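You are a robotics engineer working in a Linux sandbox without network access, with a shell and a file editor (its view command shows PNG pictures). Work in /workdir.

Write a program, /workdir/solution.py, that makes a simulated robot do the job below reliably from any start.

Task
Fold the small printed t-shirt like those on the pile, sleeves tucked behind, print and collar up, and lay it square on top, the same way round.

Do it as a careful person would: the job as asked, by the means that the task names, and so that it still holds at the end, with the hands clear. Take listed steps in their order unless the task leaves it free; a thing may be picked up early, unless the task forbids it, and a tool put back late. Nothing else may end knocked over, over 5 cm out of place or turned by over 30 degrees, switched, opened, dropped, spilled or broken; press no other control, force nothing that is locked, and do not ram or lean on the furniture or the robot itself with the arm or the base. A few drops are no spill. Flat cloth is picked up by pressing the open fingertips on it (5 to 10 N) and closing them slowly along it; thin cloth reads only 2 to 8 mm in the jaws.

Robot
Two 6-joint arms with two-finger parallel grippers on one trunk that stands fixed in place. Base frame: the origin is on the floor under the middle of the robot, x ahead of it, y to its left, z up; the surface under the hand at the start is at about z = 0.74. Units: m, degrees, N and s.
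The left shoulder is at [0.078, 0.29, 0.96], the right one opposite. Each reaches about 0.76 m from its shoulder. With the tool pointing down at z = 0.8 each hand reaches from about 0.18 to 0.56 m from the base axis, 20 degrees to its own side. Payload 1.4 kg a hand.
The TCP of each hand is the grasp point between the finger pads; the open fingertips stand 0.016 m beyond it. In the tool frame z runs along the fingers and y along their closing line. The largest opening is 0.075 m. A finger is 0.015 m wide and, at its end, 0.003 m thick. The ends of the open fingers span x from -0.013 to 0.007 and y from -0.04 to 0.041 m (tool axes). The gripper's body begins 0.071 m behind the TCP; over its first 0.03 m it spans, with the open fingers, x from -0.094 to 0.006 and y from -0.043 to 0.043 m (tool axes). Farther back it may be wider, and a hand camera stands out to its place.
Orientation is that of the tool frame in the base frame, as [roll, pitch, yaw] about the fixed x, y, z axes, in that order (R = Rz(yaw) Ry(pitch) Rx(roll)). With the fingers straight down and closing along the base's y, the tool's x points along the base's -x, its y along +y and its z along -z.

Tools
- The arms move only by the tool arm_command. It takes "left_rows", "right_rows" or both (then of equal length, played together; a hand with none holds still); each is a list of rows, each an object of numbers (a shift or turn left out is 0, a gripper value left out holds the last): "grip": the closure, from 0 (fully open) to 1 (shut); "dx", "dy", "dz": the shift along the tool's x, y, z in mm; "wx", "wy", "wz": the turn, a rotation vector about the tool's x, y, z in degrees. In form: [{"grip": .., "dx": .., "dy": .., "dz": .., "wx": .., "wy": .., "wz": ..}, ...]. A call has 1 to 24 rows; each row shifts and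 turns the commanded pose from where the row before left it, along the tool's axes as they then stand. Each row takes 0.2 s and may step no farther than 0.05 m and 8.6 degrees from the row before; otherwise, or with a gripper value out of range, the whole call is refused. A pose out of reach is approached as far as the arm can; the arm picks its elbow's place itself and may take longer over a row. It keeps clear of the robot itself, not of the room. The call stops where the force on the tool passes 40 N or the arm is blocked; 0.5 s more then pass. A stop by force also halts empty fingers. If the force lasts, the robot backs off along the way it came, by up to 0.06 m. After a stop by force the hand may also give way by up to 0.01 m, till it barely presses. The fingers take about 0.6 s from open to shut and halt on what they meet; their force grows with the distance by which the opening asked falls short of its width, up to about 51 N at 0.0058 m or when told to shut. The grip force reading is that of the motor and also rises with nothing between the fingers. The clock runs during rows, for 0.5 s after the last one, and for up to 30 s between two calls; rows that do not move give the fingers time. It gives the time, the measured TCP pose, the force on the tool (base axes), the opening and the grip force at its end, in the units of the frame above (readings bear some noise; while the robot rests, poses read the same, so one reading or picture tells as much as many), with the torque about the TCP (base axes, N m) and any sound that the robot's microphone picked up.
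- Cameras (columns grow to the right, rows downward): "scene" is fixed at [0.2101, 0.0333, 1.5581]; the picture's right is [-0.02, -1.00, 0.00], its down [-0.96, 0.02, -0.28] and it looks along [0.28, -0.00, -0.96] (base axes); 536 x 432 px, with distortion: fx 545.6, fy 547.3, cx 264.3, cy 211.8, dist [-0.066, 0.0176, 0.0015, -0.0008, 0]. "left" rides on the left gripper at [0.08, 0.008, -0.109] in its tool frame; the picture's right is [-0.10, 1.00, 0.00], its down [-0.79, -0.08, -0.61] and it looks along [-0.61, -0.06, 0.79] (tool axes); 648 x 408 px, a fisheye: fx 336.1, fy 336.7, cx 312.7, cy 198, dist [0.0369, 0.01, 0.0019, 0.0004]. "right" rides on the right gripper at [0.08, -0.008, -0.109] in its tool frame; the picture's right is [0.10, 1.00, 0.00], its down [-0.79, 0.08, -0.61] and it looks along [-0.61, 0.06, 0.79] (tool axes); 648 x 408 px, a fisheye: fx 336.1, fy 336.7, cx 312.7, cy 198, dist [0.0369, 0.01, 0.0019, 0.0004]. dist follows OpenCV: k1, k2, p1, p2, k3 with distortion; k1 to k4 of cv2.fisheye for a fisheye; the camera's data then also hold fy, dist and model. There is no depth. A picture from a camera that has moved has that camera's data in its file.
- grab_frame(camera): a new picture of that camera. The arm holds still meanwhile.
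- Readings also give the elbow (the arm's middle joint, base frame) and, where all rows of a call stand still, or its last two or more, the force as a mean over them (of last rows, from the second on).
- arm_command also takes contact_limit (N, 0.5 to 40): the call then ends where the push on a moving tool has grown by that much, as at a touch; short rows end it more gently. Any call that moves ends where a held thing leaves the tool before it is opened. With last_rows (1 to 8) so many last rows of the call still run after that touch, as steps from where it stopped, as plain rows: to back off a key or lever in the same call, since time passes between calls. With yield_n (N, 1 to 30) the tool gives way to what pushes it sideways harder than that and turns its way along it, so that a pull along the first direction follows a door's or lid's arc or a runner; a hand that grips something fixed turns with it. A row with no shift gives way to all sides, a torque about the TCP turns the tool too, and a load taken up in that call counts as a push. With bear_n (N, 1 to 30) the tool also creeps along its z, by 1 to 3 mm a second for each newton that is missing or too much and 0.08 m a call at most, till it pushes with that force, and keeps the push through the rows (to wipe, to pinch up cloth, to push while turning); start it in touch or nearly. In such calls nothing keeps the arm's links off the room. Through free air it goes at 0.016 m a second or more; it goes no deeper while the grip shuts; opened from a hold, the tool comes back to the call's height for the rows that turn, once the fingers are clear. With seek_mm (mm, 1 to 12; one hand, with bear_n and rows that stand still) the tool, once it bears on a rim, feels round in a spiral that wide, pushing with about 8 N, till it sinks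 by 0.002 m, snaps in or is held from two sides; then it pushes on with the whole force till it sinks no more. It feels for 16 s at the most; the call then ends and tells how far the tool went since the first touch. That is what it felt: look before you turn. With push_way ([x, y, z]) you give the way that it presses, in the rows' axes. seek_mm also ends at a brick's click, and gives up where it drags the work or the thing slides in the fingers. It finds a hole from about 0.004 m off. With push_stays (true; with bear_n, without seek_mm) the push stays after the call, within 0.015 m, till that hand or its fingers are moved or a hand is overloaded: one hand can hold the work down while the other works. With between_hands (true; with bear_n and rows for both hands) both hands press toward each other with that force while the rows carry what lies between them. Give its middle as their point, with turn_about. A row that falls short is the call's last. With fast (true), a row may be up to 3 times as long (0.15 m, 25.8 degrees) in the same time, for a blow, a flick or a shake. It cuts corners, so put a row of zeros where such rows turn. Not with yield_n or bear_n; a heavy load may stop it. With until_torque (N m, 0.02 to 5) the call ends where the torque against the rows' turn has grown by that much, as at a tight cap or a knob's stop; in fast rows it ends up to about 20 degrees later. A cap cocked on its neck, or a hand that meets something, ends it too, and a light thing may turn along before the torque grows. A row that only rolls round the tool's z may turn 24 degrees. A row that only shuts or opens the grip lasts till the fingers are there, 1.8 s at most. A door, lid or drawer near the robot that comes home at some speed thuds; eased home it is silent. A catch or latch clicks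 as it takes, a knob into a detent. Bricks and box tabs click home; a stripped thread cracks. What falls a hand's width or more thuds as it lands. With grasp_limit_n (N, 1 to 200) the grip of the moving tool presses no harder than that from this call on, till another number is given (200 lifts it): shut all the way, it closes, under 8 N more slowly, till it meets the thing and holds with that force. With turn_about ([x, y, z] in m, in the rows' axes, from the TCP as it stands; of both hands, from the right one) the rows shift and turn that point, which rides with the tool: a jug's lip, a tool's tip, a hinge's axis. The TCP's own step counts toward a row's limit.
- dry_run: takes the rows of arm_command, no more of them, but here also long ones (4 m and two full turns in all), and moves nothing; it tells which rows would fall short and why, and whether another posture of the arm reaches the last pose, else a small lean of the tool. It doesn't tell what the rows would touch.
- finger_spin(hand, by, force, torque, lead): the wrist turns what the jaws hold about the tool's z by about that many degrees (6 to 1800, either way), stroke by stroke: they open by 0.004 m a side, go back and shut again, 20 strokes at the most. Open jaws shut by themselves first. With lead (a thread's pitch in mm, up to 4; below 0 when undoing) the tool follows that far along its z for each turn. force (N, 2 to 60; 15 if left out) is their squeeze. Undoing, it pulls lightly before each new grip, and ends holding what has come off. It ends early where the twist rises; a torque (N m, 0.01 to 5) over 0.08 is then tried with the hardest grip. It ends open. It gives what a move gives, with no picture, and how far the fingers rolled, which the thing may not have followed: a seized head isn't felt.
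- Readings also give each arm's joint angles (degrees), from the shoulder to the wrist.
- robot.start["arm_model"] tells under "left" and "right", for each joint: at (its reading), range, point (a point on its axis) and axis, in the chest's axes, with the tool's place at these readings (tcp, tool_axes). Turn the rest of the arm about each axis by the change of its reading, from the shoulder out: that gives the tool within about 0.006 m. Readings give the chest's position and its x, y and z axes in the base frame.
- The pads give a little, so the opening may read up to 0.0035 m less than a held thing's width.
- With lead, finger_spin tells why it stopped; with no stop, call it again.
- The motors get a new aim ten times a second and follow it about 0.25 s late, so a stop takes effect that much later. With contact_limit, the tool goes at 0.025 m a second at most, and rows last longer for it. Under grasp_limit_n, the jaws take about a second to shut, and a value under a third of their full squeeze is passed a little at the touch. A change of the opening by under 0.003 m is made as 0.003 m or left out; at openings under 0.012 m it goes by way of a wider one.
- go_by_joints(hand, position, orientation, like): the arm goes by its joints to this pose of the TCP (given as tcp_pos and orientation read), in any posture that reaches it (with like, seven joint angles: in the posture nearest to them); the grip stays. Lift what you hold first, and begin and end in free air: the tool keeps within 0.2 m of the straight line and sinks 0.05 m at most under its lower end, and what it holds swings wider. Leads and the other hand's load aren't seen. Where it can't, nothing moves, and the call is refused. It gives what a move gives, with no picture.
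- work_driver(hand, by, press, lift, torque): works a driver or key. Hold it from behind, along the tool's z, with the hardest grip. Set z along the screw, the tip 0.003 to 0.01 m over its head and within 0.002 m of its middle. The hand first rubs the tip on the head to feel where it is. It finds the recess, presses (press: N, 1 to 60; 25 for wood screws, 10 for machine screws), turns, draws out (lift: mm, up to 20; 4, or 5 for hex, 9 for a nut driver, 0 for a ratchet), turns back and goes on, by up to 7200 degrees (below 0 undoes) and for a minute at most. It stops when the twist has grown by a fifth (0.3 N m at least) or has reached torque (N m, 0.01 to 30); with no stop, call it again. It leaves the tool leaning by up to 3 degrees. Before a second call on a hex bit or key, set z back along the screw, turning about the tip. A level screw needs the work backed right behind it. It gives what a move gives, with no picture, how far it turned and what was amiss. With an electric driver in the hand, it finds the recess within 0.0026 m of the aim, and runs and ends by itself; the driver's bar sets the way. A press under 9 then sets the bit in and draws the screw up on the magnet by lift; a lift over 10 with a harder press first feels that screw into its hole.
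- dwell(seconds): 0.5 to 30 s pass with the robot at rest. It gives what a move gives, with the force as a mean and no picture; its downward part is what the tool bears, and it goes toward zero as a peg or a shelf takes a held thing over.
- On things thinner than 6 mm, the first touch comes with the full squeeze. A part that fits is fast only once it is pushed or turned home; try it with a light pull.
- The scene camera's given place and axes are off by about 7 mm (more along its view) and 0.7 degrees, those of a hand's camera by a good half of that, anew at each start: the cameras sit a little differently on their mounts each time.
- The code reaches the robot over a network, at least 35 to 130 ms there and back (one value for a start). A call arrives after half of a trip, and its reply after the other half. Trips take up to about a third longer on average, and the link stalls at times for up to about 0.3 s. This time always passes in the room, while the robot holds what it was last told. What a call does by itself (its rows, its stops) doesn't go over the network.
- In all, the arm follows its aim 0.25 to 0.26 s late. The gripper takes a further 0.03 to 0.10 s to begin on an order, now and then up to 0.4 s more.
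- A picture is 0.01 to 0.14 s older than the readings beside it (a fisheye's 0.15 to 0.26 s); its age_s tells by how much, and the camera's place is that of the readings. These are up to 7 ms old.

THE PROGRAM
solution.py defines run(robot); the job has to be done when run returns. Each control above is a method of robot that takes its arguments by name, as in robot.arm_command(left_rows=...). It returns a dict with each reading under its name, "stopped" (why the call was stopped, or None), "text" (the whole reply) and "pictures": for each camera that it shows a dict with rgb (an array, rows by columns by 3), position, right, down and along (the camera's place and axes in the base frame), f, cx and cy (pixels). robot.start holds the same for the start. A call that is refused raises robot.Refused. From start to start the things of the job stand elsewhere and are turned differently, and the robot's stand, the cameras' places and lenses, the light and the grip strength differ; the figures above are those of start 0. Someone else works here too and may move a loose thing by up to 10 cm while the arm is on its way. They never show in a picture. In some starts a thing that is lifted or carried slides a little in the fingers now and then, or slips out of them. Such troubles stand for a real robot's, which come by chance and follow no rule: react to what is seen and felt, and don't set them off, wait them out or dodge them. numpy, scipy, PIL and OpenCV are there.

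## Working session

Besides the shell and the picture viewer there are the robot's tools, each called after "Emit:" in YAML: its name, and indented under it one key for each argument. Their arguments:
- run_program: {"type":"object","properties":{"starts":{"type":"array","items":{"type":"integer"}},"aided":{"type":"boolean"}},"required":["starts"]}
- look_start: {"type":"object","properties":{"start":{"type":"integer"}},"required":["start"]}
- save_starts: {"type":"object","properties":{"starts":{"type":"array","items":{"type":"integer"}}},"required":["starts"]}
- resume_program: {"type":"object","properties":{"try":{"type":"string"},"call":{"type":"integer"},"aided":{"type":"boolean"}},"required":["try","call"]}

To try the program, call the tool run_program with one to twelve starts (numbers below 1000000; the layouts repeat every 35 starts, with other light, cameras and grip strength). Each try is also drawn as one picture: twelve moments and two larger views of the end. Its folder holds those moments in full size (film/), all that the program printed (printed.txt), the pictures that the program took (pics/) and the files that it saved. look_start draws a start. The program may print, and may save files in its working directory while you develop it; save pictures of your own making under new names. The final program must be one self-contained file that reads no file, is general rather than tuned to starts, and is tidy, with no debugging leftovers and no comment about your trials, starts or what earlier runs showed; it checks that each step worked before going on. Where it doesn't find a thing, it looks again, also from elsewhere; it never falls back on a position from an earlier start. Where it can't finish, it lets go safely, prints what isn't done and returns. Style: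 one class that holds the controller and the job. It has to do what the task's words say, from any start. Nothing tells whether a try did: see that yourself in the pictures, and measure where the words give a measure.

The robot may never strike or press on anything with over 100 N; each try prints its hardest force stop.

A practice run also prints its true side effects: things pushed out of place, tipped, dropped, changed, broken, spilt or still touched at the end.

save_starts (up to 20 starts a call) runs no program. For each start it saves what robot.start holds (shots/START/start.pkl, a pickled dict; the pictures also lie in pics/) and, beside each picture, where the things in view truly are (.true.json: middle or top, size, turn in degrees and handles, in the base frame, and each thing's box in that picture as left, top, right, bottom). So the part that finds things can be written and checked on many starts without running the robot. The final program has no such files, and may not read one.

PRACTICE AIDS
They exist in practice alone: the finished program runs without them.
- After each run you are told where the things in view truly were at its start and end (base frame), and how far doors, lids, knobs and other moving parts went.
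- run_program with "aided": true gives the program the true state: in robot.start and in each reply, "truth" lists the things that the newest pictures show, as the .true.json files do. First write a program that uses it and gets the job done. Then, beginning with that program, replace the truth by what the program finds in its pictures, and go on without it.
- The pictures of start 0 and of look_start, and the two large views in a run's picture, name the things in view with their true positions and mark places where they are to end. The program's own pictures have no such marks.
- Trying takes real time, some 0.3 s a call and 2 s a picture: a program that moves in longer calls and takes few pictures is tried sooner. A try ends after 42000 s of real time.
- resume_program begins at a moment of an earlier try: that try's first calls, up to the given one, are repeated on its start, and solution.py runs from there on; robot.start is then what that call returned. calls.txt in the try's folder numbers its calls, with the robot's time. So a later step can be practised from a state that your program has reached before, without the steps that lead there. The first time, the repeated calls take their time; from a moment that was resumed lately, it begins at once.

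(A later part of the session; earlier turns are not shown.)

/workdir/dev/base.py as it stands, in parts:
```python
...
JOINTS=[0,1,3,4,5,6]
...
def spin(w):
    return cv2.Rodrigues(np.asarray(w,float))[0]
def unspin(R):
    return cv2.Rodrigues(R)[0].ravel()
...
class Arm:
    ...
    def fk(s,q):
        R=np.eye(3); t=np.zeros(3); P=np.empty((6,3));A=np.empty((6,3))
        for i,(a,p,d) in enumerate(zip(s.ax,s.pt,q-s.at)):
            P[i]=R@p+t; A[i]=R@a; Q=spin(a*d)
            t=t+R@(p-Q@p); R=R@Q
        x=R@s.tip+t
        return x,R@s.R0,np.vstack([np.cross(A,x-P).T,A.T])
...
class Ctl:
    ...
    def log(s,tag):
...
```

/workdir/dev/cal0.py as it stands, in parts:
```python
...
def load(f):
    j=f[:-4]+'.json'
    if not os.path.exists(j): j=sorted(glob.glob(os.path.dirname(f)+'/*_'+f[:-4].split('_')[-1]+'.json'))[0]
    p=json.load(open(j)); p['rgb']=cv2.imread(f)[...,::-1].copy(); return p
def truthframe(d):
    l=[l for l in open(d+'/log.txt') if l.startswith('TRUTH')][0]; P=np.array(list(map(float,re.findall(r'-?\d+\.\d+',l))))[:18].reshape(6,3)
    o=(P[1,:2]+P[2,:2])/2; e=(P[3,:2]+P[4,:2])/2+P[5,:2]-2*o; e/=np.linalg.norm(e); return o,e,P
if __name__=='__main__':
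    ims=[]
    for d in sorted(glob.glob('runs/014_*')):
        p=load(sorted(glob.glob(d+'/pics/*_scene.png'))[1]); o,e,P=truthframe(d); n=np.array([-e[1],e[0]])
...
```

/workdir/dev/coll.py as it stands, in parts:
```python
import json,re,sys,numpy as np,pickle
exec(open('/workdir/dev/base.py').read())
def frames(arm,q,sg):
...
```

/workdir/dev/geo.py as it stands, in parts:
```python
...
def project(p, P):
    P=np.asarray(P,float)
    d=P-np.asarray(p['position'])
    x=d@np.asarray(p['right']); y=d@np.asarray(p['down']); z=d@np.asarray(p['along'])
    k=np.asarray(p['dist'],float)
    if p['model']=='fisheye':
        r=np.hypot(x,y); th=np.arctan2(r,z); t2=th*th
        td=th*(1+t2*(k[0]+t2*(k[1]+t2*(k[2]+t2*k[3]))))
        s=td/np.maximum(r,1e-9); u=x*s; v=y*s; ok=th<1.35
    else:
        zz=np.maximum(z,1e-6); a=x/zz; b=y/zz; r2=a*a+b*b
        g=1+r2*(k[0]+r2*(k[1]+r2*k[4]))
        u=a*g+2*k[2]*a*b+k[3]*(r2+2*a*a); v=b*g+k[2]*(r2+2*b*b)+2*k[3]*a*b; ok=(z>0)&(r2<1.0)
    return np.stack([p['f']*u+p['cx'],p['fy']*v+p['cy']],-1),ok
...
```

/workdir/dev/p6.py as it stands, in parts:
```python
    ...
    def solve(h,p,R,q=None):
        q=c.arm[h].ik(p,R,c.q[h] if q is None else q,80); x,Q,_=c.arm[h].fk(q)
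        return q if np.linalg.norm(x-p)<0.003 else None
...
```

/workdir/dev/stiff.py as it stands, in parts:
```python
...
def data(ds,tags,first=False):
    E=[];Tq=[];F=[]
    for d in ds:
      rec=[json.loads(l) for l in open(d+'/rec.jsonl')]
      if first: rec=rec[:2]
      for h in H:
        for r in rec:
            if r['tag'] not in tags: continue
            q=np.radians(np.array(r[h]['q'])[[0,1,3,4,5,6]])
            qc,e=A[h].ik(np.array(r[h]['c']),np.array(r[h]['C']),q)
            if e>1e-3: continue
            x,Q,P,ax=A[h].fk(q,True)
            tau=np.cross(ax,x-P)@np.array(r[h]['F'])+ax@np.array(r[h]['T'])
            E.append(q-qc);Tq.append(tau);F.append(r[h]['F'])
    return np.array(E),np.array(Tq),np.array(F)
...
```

View /workdir/dev/sheet.png

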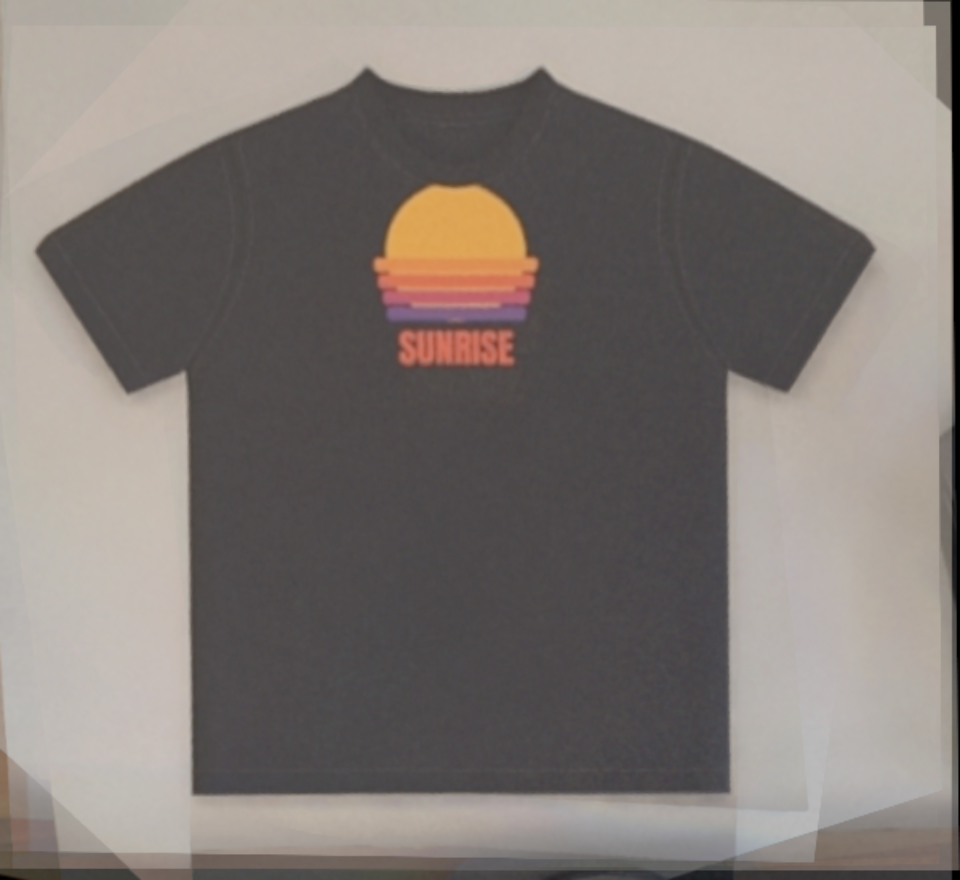

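```bash
cd /workdir && cat > dev/cal2.py <<'EOF'
import sys; sys.path.insert(0,'/workdir/dev')
from cal0 import *
exec(open('/workdir/dev/base.py').read())
HALF=np.array([(0,0),(0,.1665),(.26,.168),(.249,.2045),(.337,.2595),(.346,.2523),(.385,.193),(.406,.153),(.436,.0745),(.441,.064),(.45,.054),(.442,.041),(.4345,.015),(.4345,0)])
def sample(P,step=0.006):
    pts=[];ns=[]
    for a,b in zip(P[:-1],P[1:]):
        L=np.linalg.norm(b-a); n=int(L/step)
        for f in (np.arange(n)+.5)/max(n,1): pts.append(a+f*(b-a)); ns.append(np.array([-(b-a)[1],(b-a)[0]])/L)
    return np.array(pts),np.array(ns)
p,n=sample(HALF); OUT=np.vstack([p,p*[1,-1]]); NRM=np.vstack([n,n*[1,-1]])
a=np.radians(np.r_[25:85:8,-25:-85:-8]); c=np.c_[np.cos(a),np.sin(a)]
t=np.linspace(-.03,.03,7)
OUT=np.vstack([OUT,[.332,0]+.0434*c]); NRM=np.vstack([NRM,-c]); ZZ=np.r_[np.full(len(OUT)-len(c),0.742),np.full(len(c),0.744)]
def posed(pic,x):
    Q=spin(x[3:]); return dict(pic,position=np.array(pic['position'])+x[:3],**{k:Q@pic[k] for k in('right','down','along')})
def edges(pic,G,P,N,reach):
    uv,ok=geo.project(pic,P); d=geo.project(pic,P+0.002*N)[0]-uv; T=geo.project(pic,P+0.002*np.cross(N,[0,0,1]))[0]-uv
    T/=np.linalg.norm(T,axis=1)[:,None]; m=np.c_[T[:,1],-T[:,0]]; m*=np.sign((m*d).sum(1))[:,None]
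    s=np.arange(-reach-3,reach+4.); S=uv[:,None]+s[:,None]*m[:,None]
    v=cv2.remap(G,S[...,0].astype('f'),S[...,1].astype('f'),1,borderValue=np.nan)
    if pic['model']=='fisheye': v[S[...,1]-pic['cy']>-55+1.1*np.maximum(0,np.abs(S[...,0]-pic['cx'])-108)]=np.nan
    lg=np.log(v[:,6:]+8)-np.log(v[:,:-6]+8); g=np.nan_to_num((v[:,4:-2]-v[:,2:-4])*(lg>0.45))
    g=g*(1-0.5*(s[3:-3]/reach)**2); k=np.clip(g.argmax(1),1,g.shape[1]-2); i=np.arange(len(k))
    l,c,r=g[i,k-1],g[i,k],g[i,k+1]; ok&=(l>0)&(r>0)&(c>=l)&(c>=r)&np.isfinite(v[:,reach+3])
    off=s[3:-3][k]+0.5*(l-r)/np.minimum(l-2*c+r,-1e-6)
    return ok,m,(uv*m).sum(1)+off
def fit(pic,P,N,sig):
    G=cv2.GaussianBlur(pic['rgb'].max(2).astype('f'),(0,0),0.9); x=np.zeros(6)
    for reach in (45,35,25,15,8,5,4):
        ok,m,y=edges(posed(pic,x),G,P,N,reach); sc=max(0.7,reach/6)
        if ok.sum()<10: return x,np.diag(sig**2),0,9
        f=lambda x:((geo.project(posed(pic,x),P[ok])[0]*m[ok]).sum(1)-y[ok])
        for _ in range(4):
            r=f(x); J=np.array([(f(x+1e-5*e)-r)/1e-5 for e in np.eye(6)]).T; w=1/(1+(r/sc)**2)/(3*sc)**2
            A=J.T@(J*w[:,None])+np.diag(sig**-2.); x=x-np.linalg.solve(A,J.T@(w*r)+x/sig**2)
    r=f(x); return x,np.linalg.inv(A),(np.abs(r)<1.5).sum(),np.median(np.abs(r))
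if __name__=='__main__':
  out=[]
  for d in sorted(glob.glob('runs/014_*')):
    o,e,_=truthframe(d); B=np.array([e,[-e[1],e[0]]]); P=np.c_[o+OUT@B,ZZ]; N=np.c_[NRM@B,0*ZZ]
    recs=[json.loads(l) for l in open(d+'/rec.jsonl')]
    for h in H:
        fs=sorted(glob.glob(d+f'/pics/*_{h}.png'))[1:]; rs=[r for r in recs if r['tag']=='pic_'+h]; assert len(fs)==len(rs)
        row=[]
        for f,r in zip(fs,rs):
            pic=load(f); x,C,n,res=fit(pic,P,N,np.array([.02]*3+[.08]*3)); out.append(dict(d=d,h=h,f=f,x=x,C=C,n=n,res=res,rec=r[h],pic={k:v for k,v in pic.items() if k!='rgb'})); row.append('%d/%.1f'%(n,res))
        print(d[-7:],h,*row)
  pickle.dump(out,open('/tmp/cal.pkl','wb'))
EOF
python3 dev/cal2.py
```

```text
_start0 left 97/0.1 110/0.2 99/0.2 78/0.4 105/0.1 84/0.1 89/0.1 107/0.1 106/0.2 118/0.2 112/0.4 122/0.2 92/0.2 104/0.1 131/0.2 62/0.2 102/0.1 106/0.2 150/0.2 82/0.3 81/0.1 103/0.4
_start0 right 93/0.1 97/0.1 104/0.1 124/0.1 125/0.2 94/0.2 81/0.2 89/0.2 97/0.1 75/0.1 104/0.1 123/0.2 90/0.1 114/0.2 105/0.1 103/0.1 112/0.2 104/0.1 82/0.1 100/0.2 56/0.2 52/0.2 77/0.3 124/0.2 120/0.2 105/0.1 0/9.0
start12 left 99/0.1 97/0.1 95/0.1 106/0.1 94/0.1 116/0.1 124/0.3 103/0.1 91/0.2 105/0.2 68/0.2 93/0.2 89/0.2 108/0.2 110/0.3 102/0.3 96/0.1 106/0.1 83/0.4 102/0.3 102/0.2 79/0.2
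start12 right 98/0.1 70/0.1 0/9.0 0/9.0 80/0.1 100/0.2 88/0.3 80/0.4 89/0.2 101/0.1 73/0.1 74/0.1 95/0.1 88/0.4 91/0.1 86/0.1 85/0.2 89/0.1 99/0.2 100/0.1 100/0.2 91/0.3 116/0.2 102/0.1 99/0.1 109/0.3 97/0.1
start14 left 144/0.1 127/0.2 112/0.1 92/0.2 122/0.3 74/0.1 102/0.1 100/0.2 101/0.1 132/0.2 106/0.2 116/0.2 94/0.4 98/0.4 102/0.1 96/0.1 117/0.4 96/0.1 132/0.1 96/0.1 103/0.1 104/0.1
start14 right 123/0.2 98/0.2 0/9.0 0/9.0 0/9.0 138/0.1 96/0.1 134/0.2 101/0.1 100/0.1 106/0.2 113/0.1 108/0.2 100/0.1 112/0.4 88/0.1 93/0.1 117/0.1 113/0.4 89/0.1 102/0.4 97/0.1 134/0.2 130/0.3 129/0.2 104/0.3 119/0.2
start22 left 120/0.2 120/0.2 94/0.1 95/0.1 108/0.1 92/0.1 58/0.1 86/0.2 100/0.4 92/0.1 106/0.4 107/0.2 76/0.4 88/0.1 96/0.3 110/0.1 105/0.1 107/0.2 82/0.4 103/0.1 108/0.2 101/0.3
start22 right 70/0.1 60/0.1 101/0.1 99/0.2 107/0.2 91/0.1 99/0.1 117/0.2 132/0.4 103/0.4 123/0.4 106/0.2 127/0.3 115/0.2 113/0.2 0/9.0 109/0.2 112/0.2 85/0.1 87/0.4 99/0.1 104/0.2 102/0.2 119/0.1 120/0.2 128/0.4 34/0.4
start24 left 108/0.2 115/0.2 117/0.2 106/0.2 64/0.2 85/0.2 108/0.1 142/0.2 98/0.2 103/0.1 96/0.1 106/0.1 88/0.2 72/0.3 96/0.1 101/0.4 97/0.1 84/0.1 100/0.1 89/0.2 88/0.1 120/0.2
start24 right 80/0.1 0/9.0 41/0.1 86/0.1 140/0.1 75/0.1 101/0.1 102/0.1 93/0.1 100/0.1 91/0.1 90/0.2 112/0.2 100/0.2 121/0.2 76/0.1 104/0.1 111/0.3 97/0.1 120/0.3 76/0.3 88/0.1 102/0.3 94/0.4 95/0.1 104/0.3 66/0.2
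_start3 left 96/0.2 110/0.2 84/0.0 58/0.3 71/0.2 115/0.1 92/0.1 129/0.2 113/0.2 122/0.3 88/0.4 97/0.1 104/0.2 85/0.1 88/0.4 93/0.2 89/0.1 71/0.1 102/0.4 122/0.2 90/0.1 118/0.2
_start3 right 112/0.1 113/0.1 125/0.2 119/0.2 114/0.2 128/0.2 98/0.1 82/0.1 91/0.1 124/0.1 114/0.2 105/0.3 105/0.4 104/0.4 100/0.1 99/0.2 129/0.2 125/0.2 125/0.2 137/0.1 103/0.1 133/0.2 0/9.0 0/9.0 0/9.0 106/0.2 100/0.1
_start5 left 76/0.1 94/0.1 95/0.1 70/0.1 102/0.1 105/0.2 85/0.2 86/0.3 64/0.1 102/0.1 99/0.2 131/0.2 98/0.1 86/0.1 104/0.1 126/0.1 77/0.1 99/0.1 102/0.4 107/0.1 100/0.1 98/0.1
_start5 right 96/0.1 98/0.2 57/0.2 64/0.2 110/0.3 107/0.2 113/0.2 95/0.1 81/0.1 96/0.2 82/0.2 93/0.2 99/0.1 89/0.1 103/0.1 120/0.3 97/0.1 112/0.2 103/0.1 109/0.1 119/0.2 112/0.1 125/0.1 62/0.2 95/0.1 133/0.2 0/9.0
_start8 left 93/0.1 60/0.1 78/0.0 82/0.1 124/0.2 130/0.2 130/0.2 119/0.3 106/0.1 97/0.1 85/0.1 95/0.3 107/0.2 98/0.2 88/0.3 71/0.2 106/0.2 68/0.1 100/0.1 88/0.2 92/0.1 69/0.2
_start8 right 51/0.2 18/0.2 103/0.2 106/0.2 92/0.1 97/0.1 106/0.1 117/0.2 90/0.3 83/0.4 95/0.5 90/0.1 96/0.1 91/0.1 93/0.1 96/0.1 88/0.1 69/0.1 90/0.1 97/0.2 96/0.2 99/0.2 30/0.1 53/0.0 104/0.3 129/0.4 66/0.1
```

```bash
cd /workdir && cat > dev/cal3.py <<'EOF'
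import sys; sys.path.insert(0,'/workdir/dev')
from cal2 import *
np.set_printoptions(precision=1,suppress=True,linewidth=200)
out=pickle.load(open('/tmp/cal.pkl','rb'))
def skew(v): return np.array([[0,-v[2],v[1]],[v[2],0,-v[0]],[-v[1],v[0],0]])
def prep(d,h):
    st=pickle.load(open('shots/%s/start.pkl'%d.split('start')[1],'rb')); arm=Arm(st['arm_model'][h]); D=[]
    for o in out:
        if o['d']==d and o['h']==h and o['n']>60:
            q=np.radians(np.array(o['rec']['q'])[JOINTS]); x,R,J=arm.fk(q); cam=np.array(o['pic']['position'])
            T=np.eye(6); T[:3,3:]=-skew(cam-x)        # tip twist -> camera twist
            Ti=np.linalg.inv(T); M=np.zeros((6,6)); M[:3,:3]=M[3:,3:]=R
            D.append(dict(q=q,J=J,T=T,Ti=Ti,M=Ti@M,y=Ti@o['x'],C=Ti@o['C']@Ti.T,R=R,x=x,rec=o['rec'],arm=arm))
    return D
if __name__=='__main__':
  for d in sorted(glob.glob('runs/014_*')):
    for h in H:
        D=prep(d,h); sig=np.r_[np.radians([2,2,2,3,3,3]),[.003]*3,np.radians([.3]*3)]
        A=np.diag(sig**-2.); b=np.zeros(12)
        for k in D:
            k['G']=G=np.hstack([k['J'],k['M']]); W=np.linalg.inv(k['C']+np.diag([.002]*3+[.005]*3)**2); A+=G.T@W@G; b+=G.T@W@k['y']
        t=np.linalg.solve(A,b); r=np.array([k['y']-k['G']@t for k in D]); y=np.array([k['y'] for k in D]); u=np.r_[[1000]*3,[57.3]*3]
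        print(d[-7:],h[0],'dq',np.degrees(t[:6]),'mt',t[6:]*u,'raw',np.sqrt((y**2).mean(0))*u,'res',np.sqrt((r**2).mean(0))*u,'meas',np.sqrt(np.median([np.diag(k['C']) for k in D],0))*u)
EOF
python3 dev/cal3.py
```

```text
_start0 l dq [-0.  -0.6  1.7 -3.  -0.7  2.4] mt [  5.2   1.  -12.6  -0.4  -0.2  -0. ] raw [6.  5.2 8.3 1.9 1.9 2.4] res [3.3 3.5 1.9 0.9 0.7 0.5] meas [2.  2.3 1.  0.5 0.5 0.3]
_start0 r dq [ 1.1 -0.6  2.2 -3.1  1.3  0.5] mt [  4.7   2.6 -10.8  -0.1  -0.5  -0.1] raw [8.8 5.7 6.1 1.  2.3 0.5] res [4.1 3.2 3.3 0.7 0.8 0.4] meas [2.1 2.  1.1 0.4 0.4 0.2]
start12 l dq [-0.9  0.3  1.1 -1.2 -1.8 -0.1] mt [  3.3   2.3 -14.6  -0.2   0.2  -0. ] raw [8.3 8.  6.1 1.2 1.  1. ] res [4.8 3.1 2.4 0.7 0.8 0.8] meas [2.5 1.9 1.2 0.4 0.4 0.3]
start12 r dq [ 0.3  1.3 -0.6  0.4  2.5  0.9] mt [-0.2  0.2 -6.1  0.4 -0.4  0. ] raw [4.2 5.6 2.4 2.9 1.6 1.2] res [3.3 4.5 3.1 0.9 0.7 0.5] meas [1.8 2.8 1.  0.5 0.4 0.3]
start14 l dq [ 0.8  0.1  1.2 -2.2  1.4  1.4] mt [ 2.8 -0.9 -4.2 -0.8  0.1  0. ] raw [2.9 4.4 3.2 1.  1.8 1.3] res [2.4 2.7 1.2 0.8 0.5 0.5] meas [1.7 1.9 1.  0.4 0.4 0.2]
start14 r dq [-0.  -0.1  1.3 -1.8 -0.1 -0. ] mt [ 4.8 -1.6 -8.9  0.2  0.   0. ] raw [5.8 5.7 3.2 0.8 1.3 0.5] res [4.  3.4 2.4 0.8 0.8 0.5] meas [1.6 1.8 1.  0.4 0.4 0.2]
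start22 l dq [ 0.3 -0.4  1.5 -2.3  0.5 -0.6] mt [ 4.6  0.2 -2.9 -0.7 -0.4  0. ] raw [3.4 3.8 2.  1.  2.4 0.8] res [3.3 3.2 1.8 0.7 0.7 0.6] meas [1.4 1.7 0.9 0.4 0.4 0.2]
start22 r dq [ 2.5 -3.7  7.5 -9.1  1.6  1.8] mt [  2.5  -2.9 -12.9   0.8  -1.3   0.1] raw [11.3 17.5 16.7  3.3  6.6  0.7] res [ 7.5  9.7 10.3  1.6  1.5  0.8] meas [2.3 2.1 1.1 0.4 0.4 0.3]
start24 l dq [-0.6  1.8 -0.9  2.   0.8 -1.5] mt [-9.2 -1.3 -2.1 -0.2  0.2  0. ] raw [6.1 7.  6.2 2.9 1.8 1. ] res [2.8 5.2 3.1 0.9 0.8 0.5] meas [2.3 2.  1.  0.5 0.5 0.2]
start24 r dq [ 1.5 -2.1  2.9 -4.4  1.3  2.1] mt [ 1.9 -3.7 -2.8  0.1 -0.6  0.1] raw [4.6 9.2 7.  2.1 4.1 1.1] res [5.2 5.  3.4 0.6 0.9 0.5] meas [2.4 1.9 1.  0.4 0.5 0.3]
_start3 l dq [-1.   2.  -0.8  1.6 -0.3  0.6] mt [-4.7 -2.2 -8.5  0.1  0.2  0. ] raw [5.7 7.1 4.5 1.1 2.8 1.6] res [4.1 4.8 3.9 0.9 1.  0.7] meas [2.  1.9 1.  0.5 0.4 0.2]
_start3 r dq [-0.   1.1 -0.1  0.1  1.4 -1.4] mt [-2.   6.6 -4.9  0.2 -0.1 -0.2] raw [4.2 3.1 4.3 2.3 1.  1.2] res [2.5 3.  3.2 0.6 0.6 0.6] meas [1.9 1.3 1.  0.4 0.4 0.2]
_start5 l dq [-0.2  1.3  0.5 -0.6  0.5  0.5] mt [-0.2  0.5 -4.   0.  -0.2 -0. ] raw [5.  5.3 6.5 1.2 1.3 1.2] res [5.  3.8 2.1 0.9 1.3 0.9] meas [1.5 1.7 1.1 0.4 0.4 0.2]
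_start5 r dq [ 0.8  0.3  2.  -2.7  2.  -1.8] mt [-6.1  0.7 -7.5  0.5 -0.3 -0. ] raw [6.7 5.8 3.  2.  2.6 2.1] res [3.2 3.1 2.2 0.9 0.8 0.6] meas [2.4 1.8 1.1 0.4 0.4 0.3]
_start8 l dq [-0.2  1.8 -0.7  1.5  1.3 -6.1] mt [-8.9 -1.8  0.9  0.1  0.6  0.1] raw [ 9.   8.3 11.1  4.5  0.9  5.4] res [4.  5.  2.7 0.7 0.5 0.6] meas [1.7 1.9 1.  0.4 0.4 0.3]
_start8 r dq [-0.1 -0.1  1.5 -3.  -0.5  3.1] mt [-8.2 -0.7 -0.4  0.2 -0.4  0.1] raw [ 9.1 10.8  4.3  1.5  1.5  3. ] res [3.7 3.4 1.8 0.6 0.6 0.6] meas [2.4 2.3 1.  0.5 0.5 0.3]
```

```bash
cd /workdir && cat > dev/cal4.py <<'EOF'
import sys; sys.path.insert(0,'/workdir/dev')
from cal3 import *
from scipy.optimize import minimize
def tau(arm,q):
    # gravity torque from point masses on the links
    R=np.eye(3); t=np.zeros(3); P=[];A=[]
    for a,p,d in zip(arm.ax,arm.pt,q-arm.at):
        P.append(R@p+t); A.append(R@a); Q=spin(a*d); t=t+R@(p-Q@p); R=R@Q
    x=R@arm.tip+t; Rt=R@arm.R0
    ms=[(1,1.2,(P[1]+P[2])/2),(2,1.0,(P[2]+P[3])/2),(3,0.4,P[4]),(4,0.4,P[5]),(5,0.7,x+Rt@[-0.03,0,-0.1])]
    return np.array([sum(np.cross(c-P[j],[0,0,-9.81*m])@A[j] for k,m,c in ms if k>=j) for j in range(6)])
ALL=[]
for d in sorted(glob.glob('runs/014_*')):
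    recs=[json.loads(l) for l in open(d+'/rec.jsonl')]
    for h in H:
        D=prep(d,h); qs=[r[h]['q'] for r in recs]
        for k in D:
            i=qs.index(k['rec']['q']); k['dq']=np.radians(np.array(qs[i])-qs[i-1])[JOINTS]; k['tau']=tau(k['arm'],k['q'])
            x,R,_=k['arm'].fk(k['q']); k['fk']=np.r_[x-k['rec']['p'],unspin(R@np.array(k['rec']['R']).T)]
        ALL.append((d[-7:]+h[0],D))
pickle.dump([(n,[{a:b for a,b in k.items() if a!='arm'} for k in D]) for n,D in ALL],open('/tmp/all.pkl','wb'))
for n,D in ALL[:4]: print(n,np.array([k['fk'] for k in D]).std(0)*1000,np.array([k['fk'] for k in D]).mean(0)*1000,np.array([k['tau'] for k in D]).mean(0),np.array([k['tau'] for k in D]).std(0))
img=np.full((16*110,6*300,3),255,'u1')
for r,(n,D) in enumerate(ALL):
    for j in range(6):
        cv2.rectangle(img,(j*300,r*110),(j*300+299,r*110+109),(200,200,200)); cv2.line(img,(j*300,r*110+55),(j*300+299,r*110+55),(230,230,230))
        q=np.array([k['q'][j] for k in D])
        for k in D:
            dq=np.degrees(np.linalg.solve(k['J'],k['y'])); cv2.circle(img,(int(j*300+150+(k['q'][j]-q.mean())*110),int(r*110+55-dq[j]*7)),3,(0,0,255) if k['dq'][j]>0 else (255,0,0),-1)
    cv2.putText(img,n,(2,r*110+12),0,0.4,(0,0,0))
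cv2.imwrite('dev/sheet.png',img)
EOF
python3 dev/cal4.py
```

```text
_start0l [0.2 0.2 0.2 0.6 1.  0.9] [ 0.   0.  -0.1  0.1  0.3 -0.1] [0.  8.  5.2 0.4 0.  0. ] [0.  2.2 0.3 0.3 0.1 0. ]
_start0r [0.3 0.2 0.3 0.8 0.7 0.9] [ 0.1 -0.1  0.1 -0.1 -0.2 -0.3] [ 0.  10.5  5.3  0.5  0.  -0. ] [0.  1.4 0.2 0.2 0.1 0. ]
start12l [0.3 0.2 0.3 0.9 1.1 1. ] [-0.  -0.   0.   0.2 -0.  -0. ] [0.  8.  5.3 0.5 0.  0. ] [0.  2.3 0.2 0.3 0.1 0. ]
start12r [0.2 0.2 0.3 0.7 0.8 0.8] [-0.   0.   0.  -0.3 -0.2  0.4] [ 0.   8.8  5.1  0.4 -0.  -0. ] [0.  1.8 0.2 0.3 0.1 0. ]
```

View /workdir/dev/sheet.png

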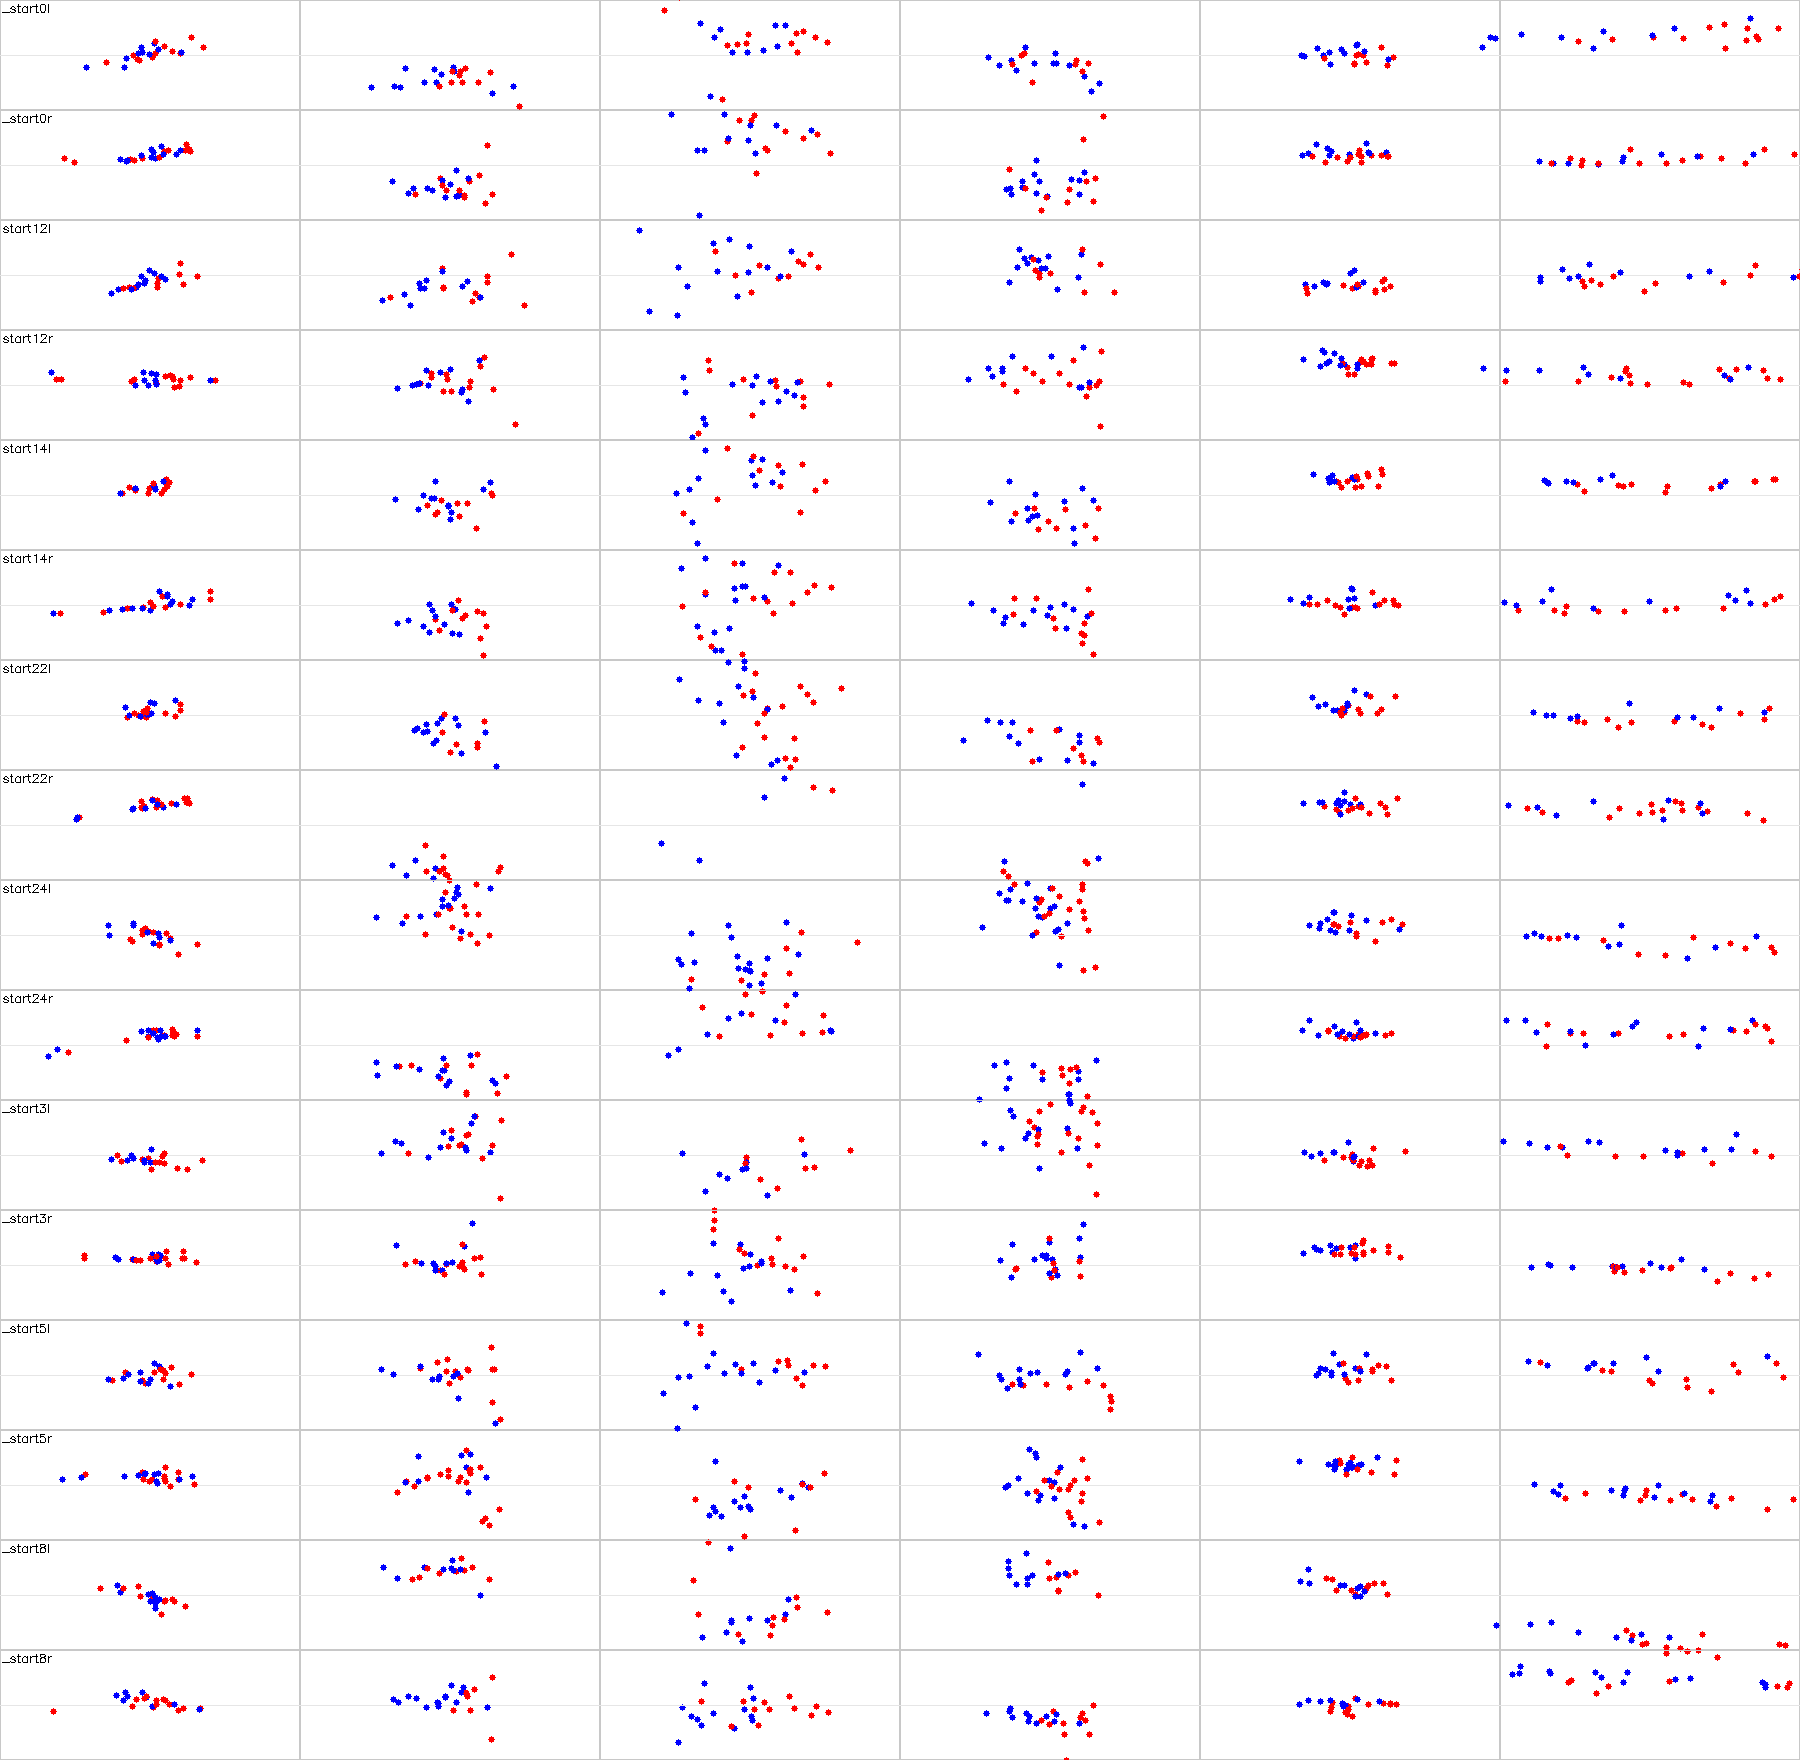

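```bash
cd /workdir && cat > dev/cal5.py <<'EOF'
import sys; sys.path.insert(0,'/workdir/dev')
from cal3 import *
from scipy.optimize import minimize
ALL=pickle.load(open('/tmp/all.pkl','rb'))
def chain(arm,q):
    R=np.eye(3); t=np.zeros(3); out=[]
    for a,p,d in zip(arm.ax,arm.pt,q-arm.at):
        Q=spin(a*d); t=t+R@(p-Q@p); R=R@Q; out.append((R@p+t,R))
    return out
def feats(k,arm):
    J=k['J']; x=k['x']; ch=chain(arm,k['q']); tr=lambda R:np.vstack([R,np.zeros((3,3))]); ro=lambda p,R:np.vstack([-skew(x-p)@R,R]); F={}
    F['base_t']=tr(np.eye(3)); F['base_r']=ro(arm.pt[0],np.eye(3))
    for j in range(6): F['q%d'%j]=J[:,j:j+1]
    for j in range(5): F['t%d'%j]=tr(ch[j][1]); F['r%d'%j]=ro(*ch[j])
    F['mt']=k['M'][:,:3]; F['mr']=k['M'][:,3:]; F['tipt']=tr(k['R']); F['tipr']=ro(x,k['R'])
    s=np.tanh(k['dq']/0.02); F['bl_a']=(J*s)[:,:3]; F['bl_w']=(J*s)[:,3:]
    F['g_a']=(J*k['tau']/8)[:,1:3]; F['g_w']=(J*k['tau']/.5)[:,3:5]
    F['sc_a']=(J*(k['q']-arm.at))[:,:3]; F['sc_w']=(J*(k['q']-arm.at))[:,3:]
    F['world_r']=np.vstack([np.zeros((3,3)),np.eye(3)])
    return F
DATA=[]
for n,D in ALL:
    h={'l':'left','r':'right'}[n[-1]]; arm=Arm(pickle.load(open('shots/%s/start.pkl'%n[:-1].split('start')[1],'rb'))['arm_model'][h])
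    Fs=[feats(k,arm) for k in D]; names=list(Fs[0]); idx=np.concatenate([[i]*Fs[0][a].shape[1] for i,a in enumerate(names)])
    DATA.append((n,np.array([np.hstack([F[a] for a in names]) for F in Fs]),np.array([k['y'] for k in D]),np.array([k['C'] for k in D]),np.array([k['J'] for k in D])))
def nll(p,show=False):
    sig=np.exp(p[:len(names)])[idx]; e=np.exp(p[len(names):]); tot=0
    for n,G,y,C,J in DATA:
        S=C*e[0]**2+np.diag([e[1]]*3+[e[2]]*3)**2+(J*np.array([e[3]]*3+[e[4]]*3)**2)@J.transpose(0,2,1); L=np.linalg.inv(np.linalg.cholesky(S))
        A=(L@G).reshape(-1,len(idx))*sig; b=(L@y[...,None]).ravel(); Hs=A.T@A+np.eye(len(idx)); t=np.linalg.solve(Hs,A.T@b)
        tot+=0.5*(b@b-b@A@t+np.linalg.slogdet(Hs)[1])-np.log(np.einsum('nii->ni',L)).sum()
        if show: r=y-G@(t*sig); print(n,np.sqrt((r**2).mean(0))*np.r_[[1000]*3,[57.3]*3],*[f"{a}{(t*sig)[idx==i]*(1000 if a in('base_t','mt','tipt') or a[0]=='t' else 57.3)}" for i,a in enumerate(names) if sig[idx==i][0]>(0.002 if 't' in a else 0.004)])
    return tot
if __name__=='__main__':
    p=np.log(np.r_[[0.005]*len(names),0.7,0.001,0.003,0.002,0.003])
    r=minimize(nll,p,method='L-BFGS-B',bounds=[(-9,1)]*len(p),options=dict(maxiter=50)); print(r.fun)
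    print({a:round(float(np.exp(v))*1000,1) for a,v in zip(names+['C','et','er','ja','jw'],r.x)}); nll(r.x,True)
EOF
OMP_NUM_THREADS=1 python3 dev/cal5.py
```

```text
-10154.673212675949
{'base_t': 6.9, 'base_r': 1.4, 'q0': 6.7, 'q1': 1.4, 'q2': 4.5, 'q3': 42.4, 'q4': 21.4, 'q5': 32.5, 't0': 0.3, 'r0': 0.6, 't1': 2.1, 'r1': 0.4, 't2': 0.2, 'r2': 0.2, 't3': 0.3, 'r3': 0.8, 't4': 2.9, 'r4': 0.7, 'mt': 2.4, 'mr': 3.7, 'tipt': 2.4, 'tipr': 1.5, 'bl_a': 1.4, 'bl_w': 6.8, 'g_a': 0.7, 'g_w': 3.9, 'sc_a': 2.2, 'sc_w': 1.6, 'world_r': 8.9, 'C': 1201.0, 'et': 0.1, 'er': 0.1, 'ja': 4.4, 'jw': 4.4}
_start0l [2.  3.2 1.2 0.7 0.5 0.4] base_t[-8.4  3.7  0.2] q0[-0.2] q2[-0.] q3[-2.1] q4[-0.5] q5[1.7] t1[ 0.1 -1.5  3. ] t4[-0.4 -0.7  2.4] mt[ 1.5  0.2 -1.6] tipt[ 1.5  0.2 -1.6] bl_w[-0.3 -0.3 -0.3] world_r[-0.1 -0.1  0.6]
_start0r [3.3 3.  3.1 0.7 0.7 0.3] base_t[-9.9  0.  -2.1] q0[0.1] q2[0.1] q3[-1.8] q4[0.5] q5[-0.2] t1[-1.   1.5  1.3] t4[ 0.8 -0.8  3.2] mt[ 1.6  0.9 -2.2] tipt[ 1.6  0.9 -2.2] bl_w[-0.4 -0.3 -0.3] world_r[-0.3 -0.5 -0.1]
start12l [4.4 3.1 2.4 0.5 0.6 0.5] base_t[-0.6  7.8 -0.4] q0[-0.4] q2[0.1] q3[-0.2] q4[-2.3] q5[0.2] t1[ 1.  -1.5  1.8] t4[ 0.6 -0.3  3. ] mt[ 1.7  0.7 -2. ] tipt[ 1.7  0.7 -2.1] bl_w[-0.4 -0.4 -0.5] world_r[ 0.4 -0.3  0.3]
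start12r [3.5 3.5 2.4 0.8 0.5 0.3] base_t[6.2 1.1 1.4] q0[0.3] q2[0.1] q3[1.1] q4[2.1] q5[0.9] t1[0.2 1.4 0.3] t4[-0.4 -0.   0.1] mt[ 0.8 -0.  -0. ] tipt[ 0.8 -0.  -0. ] bl_w[-0.3 -0.3 -0.3] world_r[-0.3 -0.7 -0.2]
start14l [2.  2.7 1.1 0.7 0.4 0.3] base_t[-4.4  0.8 -2.5] q0[0.1] q2[0.] q3[-1.1] q4[0.7] q5[0.7] t1[-0.1 -1.   2.7] t4[-0.3 -0.2 -0.8] mt[ 1.5 -0.5  0.5] tipt[ 1.5 -0.5  0.5] bl_w[-0.3 -0.2 -0.4] world_r[ 0.5 -0.4  0.4]
start14r [3.2 3.1 2.4 0.7 0.7 0.3] base_t[-3.3 -1.8  0.3] q0[-0.2] q2[0.] q3[-0.4] q4[-0.3] q5[-0.2] t1[-0.3  0.9  2.1] t4[2.6 0.8 1. ] mt[ 2.3 -0.8 -0.7] tipt[ 2.3 -0.8 -0.7] bl_w[-0.3 -0.3 -0.4] world_r[ 0.  -0.9 -0.1]
start22l [2.8 3.  1.4 0.7 0.6 0.4] base_t[-7.8  0.7  0.7] q0[-0.] q2[0.1] q3[-1.6] q4[0.4] q5[-0.7] t1[ 0.8 -0.2  2.1] t4[ 0.7 -0.4 -0.7] mt[1.3 0.7 0.5] tipt[1.3 0.7 0.5] bl_w[-0.2 -0.3 -0.4] world_r[ 0.1 -0.4 -0.1]
start22r [4.4 6.8 8.9 1.3 1.  0.5] base_t[-24.9  -6.7   5.4] q0[0.3] q2[0.1] q3[-6.] q4[2.1] q5[0.1] t1[-1.8  1.9 -1.9] t4[-5.5  7.7  1.4] mt[-2.  -0.1 -0.8] tipt[-2.  -0.1 -0.8] bl_w[-0.6 -0.4 -0.4] world_r[ 0.4 -0.4  0.2]
start24l [4.1 3.8 2.  0.8 0.9 0.4] base_t[ 8.9 -2.6 -3.5] q0[0.] q2[0.] q3[3.1] q4[0.5] q5[-0.7] t1[1.9 0.9 2. ] t4[ 1.9  1.7 -1.4] mt[-2.4 -0.3  1. ] tipt[-2.4 -0.3  1. ] bl_w[-0.2 -0.2 -0.3] world_r[ 0.3 -0.1 -0.2]
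start24r [3.4 3.4 2.5 0.7 0.7 0.4] base_t[-17.1  -4.1   1.4] q0[0.5] q2[-0.1] q3[-3.7] q4[1.1] q5[1.2] t1[-0.2  1.2  0.6] t4[ 0.6 -0.7  0.9] mt[-1.7 -0.5 -0.6] tipt[-1.7 -0.5 -0.6] bl_w[-0.2 -0.2 -0.3] world_r[ 0.1 -0.4 -0.1]
_start3l [4.2 4.  2.8 0.7 0.8 0.3] base_t[10.6  2.8 -3.4] q0[-0.1] q2[0.1] q3[2.7] q4[-0.2] q5[1.] t1[ 0.5 -0.9  2.4] t4[-0.2  0.9  0.9] mt[-0.4 -1.5 -0.6] tipt[-0.4 -1.5 -0.6] bl_w[-0.4 -0.3 -0.6] world_r[-0.2 -0.   0.2]
_start3r [2.4 2.8 3.  0.5 0.5 0.3] base_t[ 4.6  2.1 -3.1] q0[-0.2] q2[0.2] q3[1.1] q4[0.9] q5[-1.7] t1[-0.1  1.2  2.1] t4[-0.3  0.2  0.7] mt[-0.3  2.7 -0.4] tipt[-0.3  2.7 -0.4] bl_w[-0.2 -0.3 -0.4] world_r[-0.2 -1.  -0.3]
_start5l [4.1 3.5 2.  0.7 0.9 0.4] base_t[ 3.5  2.4 -1.2] q0[0.3] q2[0.1] q3[1.1] q4[0.5] q5[1.4] t1[ 1.1 -0.4  1. ] t4[ 0.7  1.9 -1.6] mt[-0.  -0.7  1.1] tipt[-0.  -0.7  1.1] bl_w[-0.7 -0.5 -0.7] world_r[-0.1 -0.4 -0.3]
_start5r [2.8 2.5 2.  0.7 0.6 0.4] base_t[-0.8  4.3 -3.6] q0[0.1] q2[0.2] q3[-0.8] q4[1.5] q5[-2.5] t1[-1.2  1.5  2.4] t4[-0.6 -1.9  0.1] mt[-2.3 -0.2 -0. ] tipt[-2.3 -0.2 -0. ] bl_w[-0.3 -0.4 -0.6] world_r[-0.4 -0.4 -0.2]
_start8l [3.6 3.1 2.2 0.6 0.6 0.3] base_t[10.8 -5.2 -5.8] q0[0.3] q2[0.2] q3[2.5] q4[1.] q5[-5.1] t1[0.1 0.1 1.8] t4[ 2.1  3.3 -2. ] mt[-1.4 -1.6  1.4] tipt[-1.4 -1.6  1.4] bl_w[-0.2 -0.4 -0.5] world_r[ 0.4 -0.  -0.3]
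_start8r [2.8 2.7 1.7 0.4 0.4 0.4] base_t[-7.   0.8 -1.6] q0[-0.4] q2[-0.] q3[-1.1] q4[-0.6] q5[2.5] t1[ 2.5 -0.1  1.8] t4[ 1.6  1.5 -2.3] mt[-4.6 -1.2  1.6] tipt[-4.6 -1.2  1.6] bl_w[-0.3 -0.3 -0.3] world_r[-0.1 -0.7 -0.3]
```

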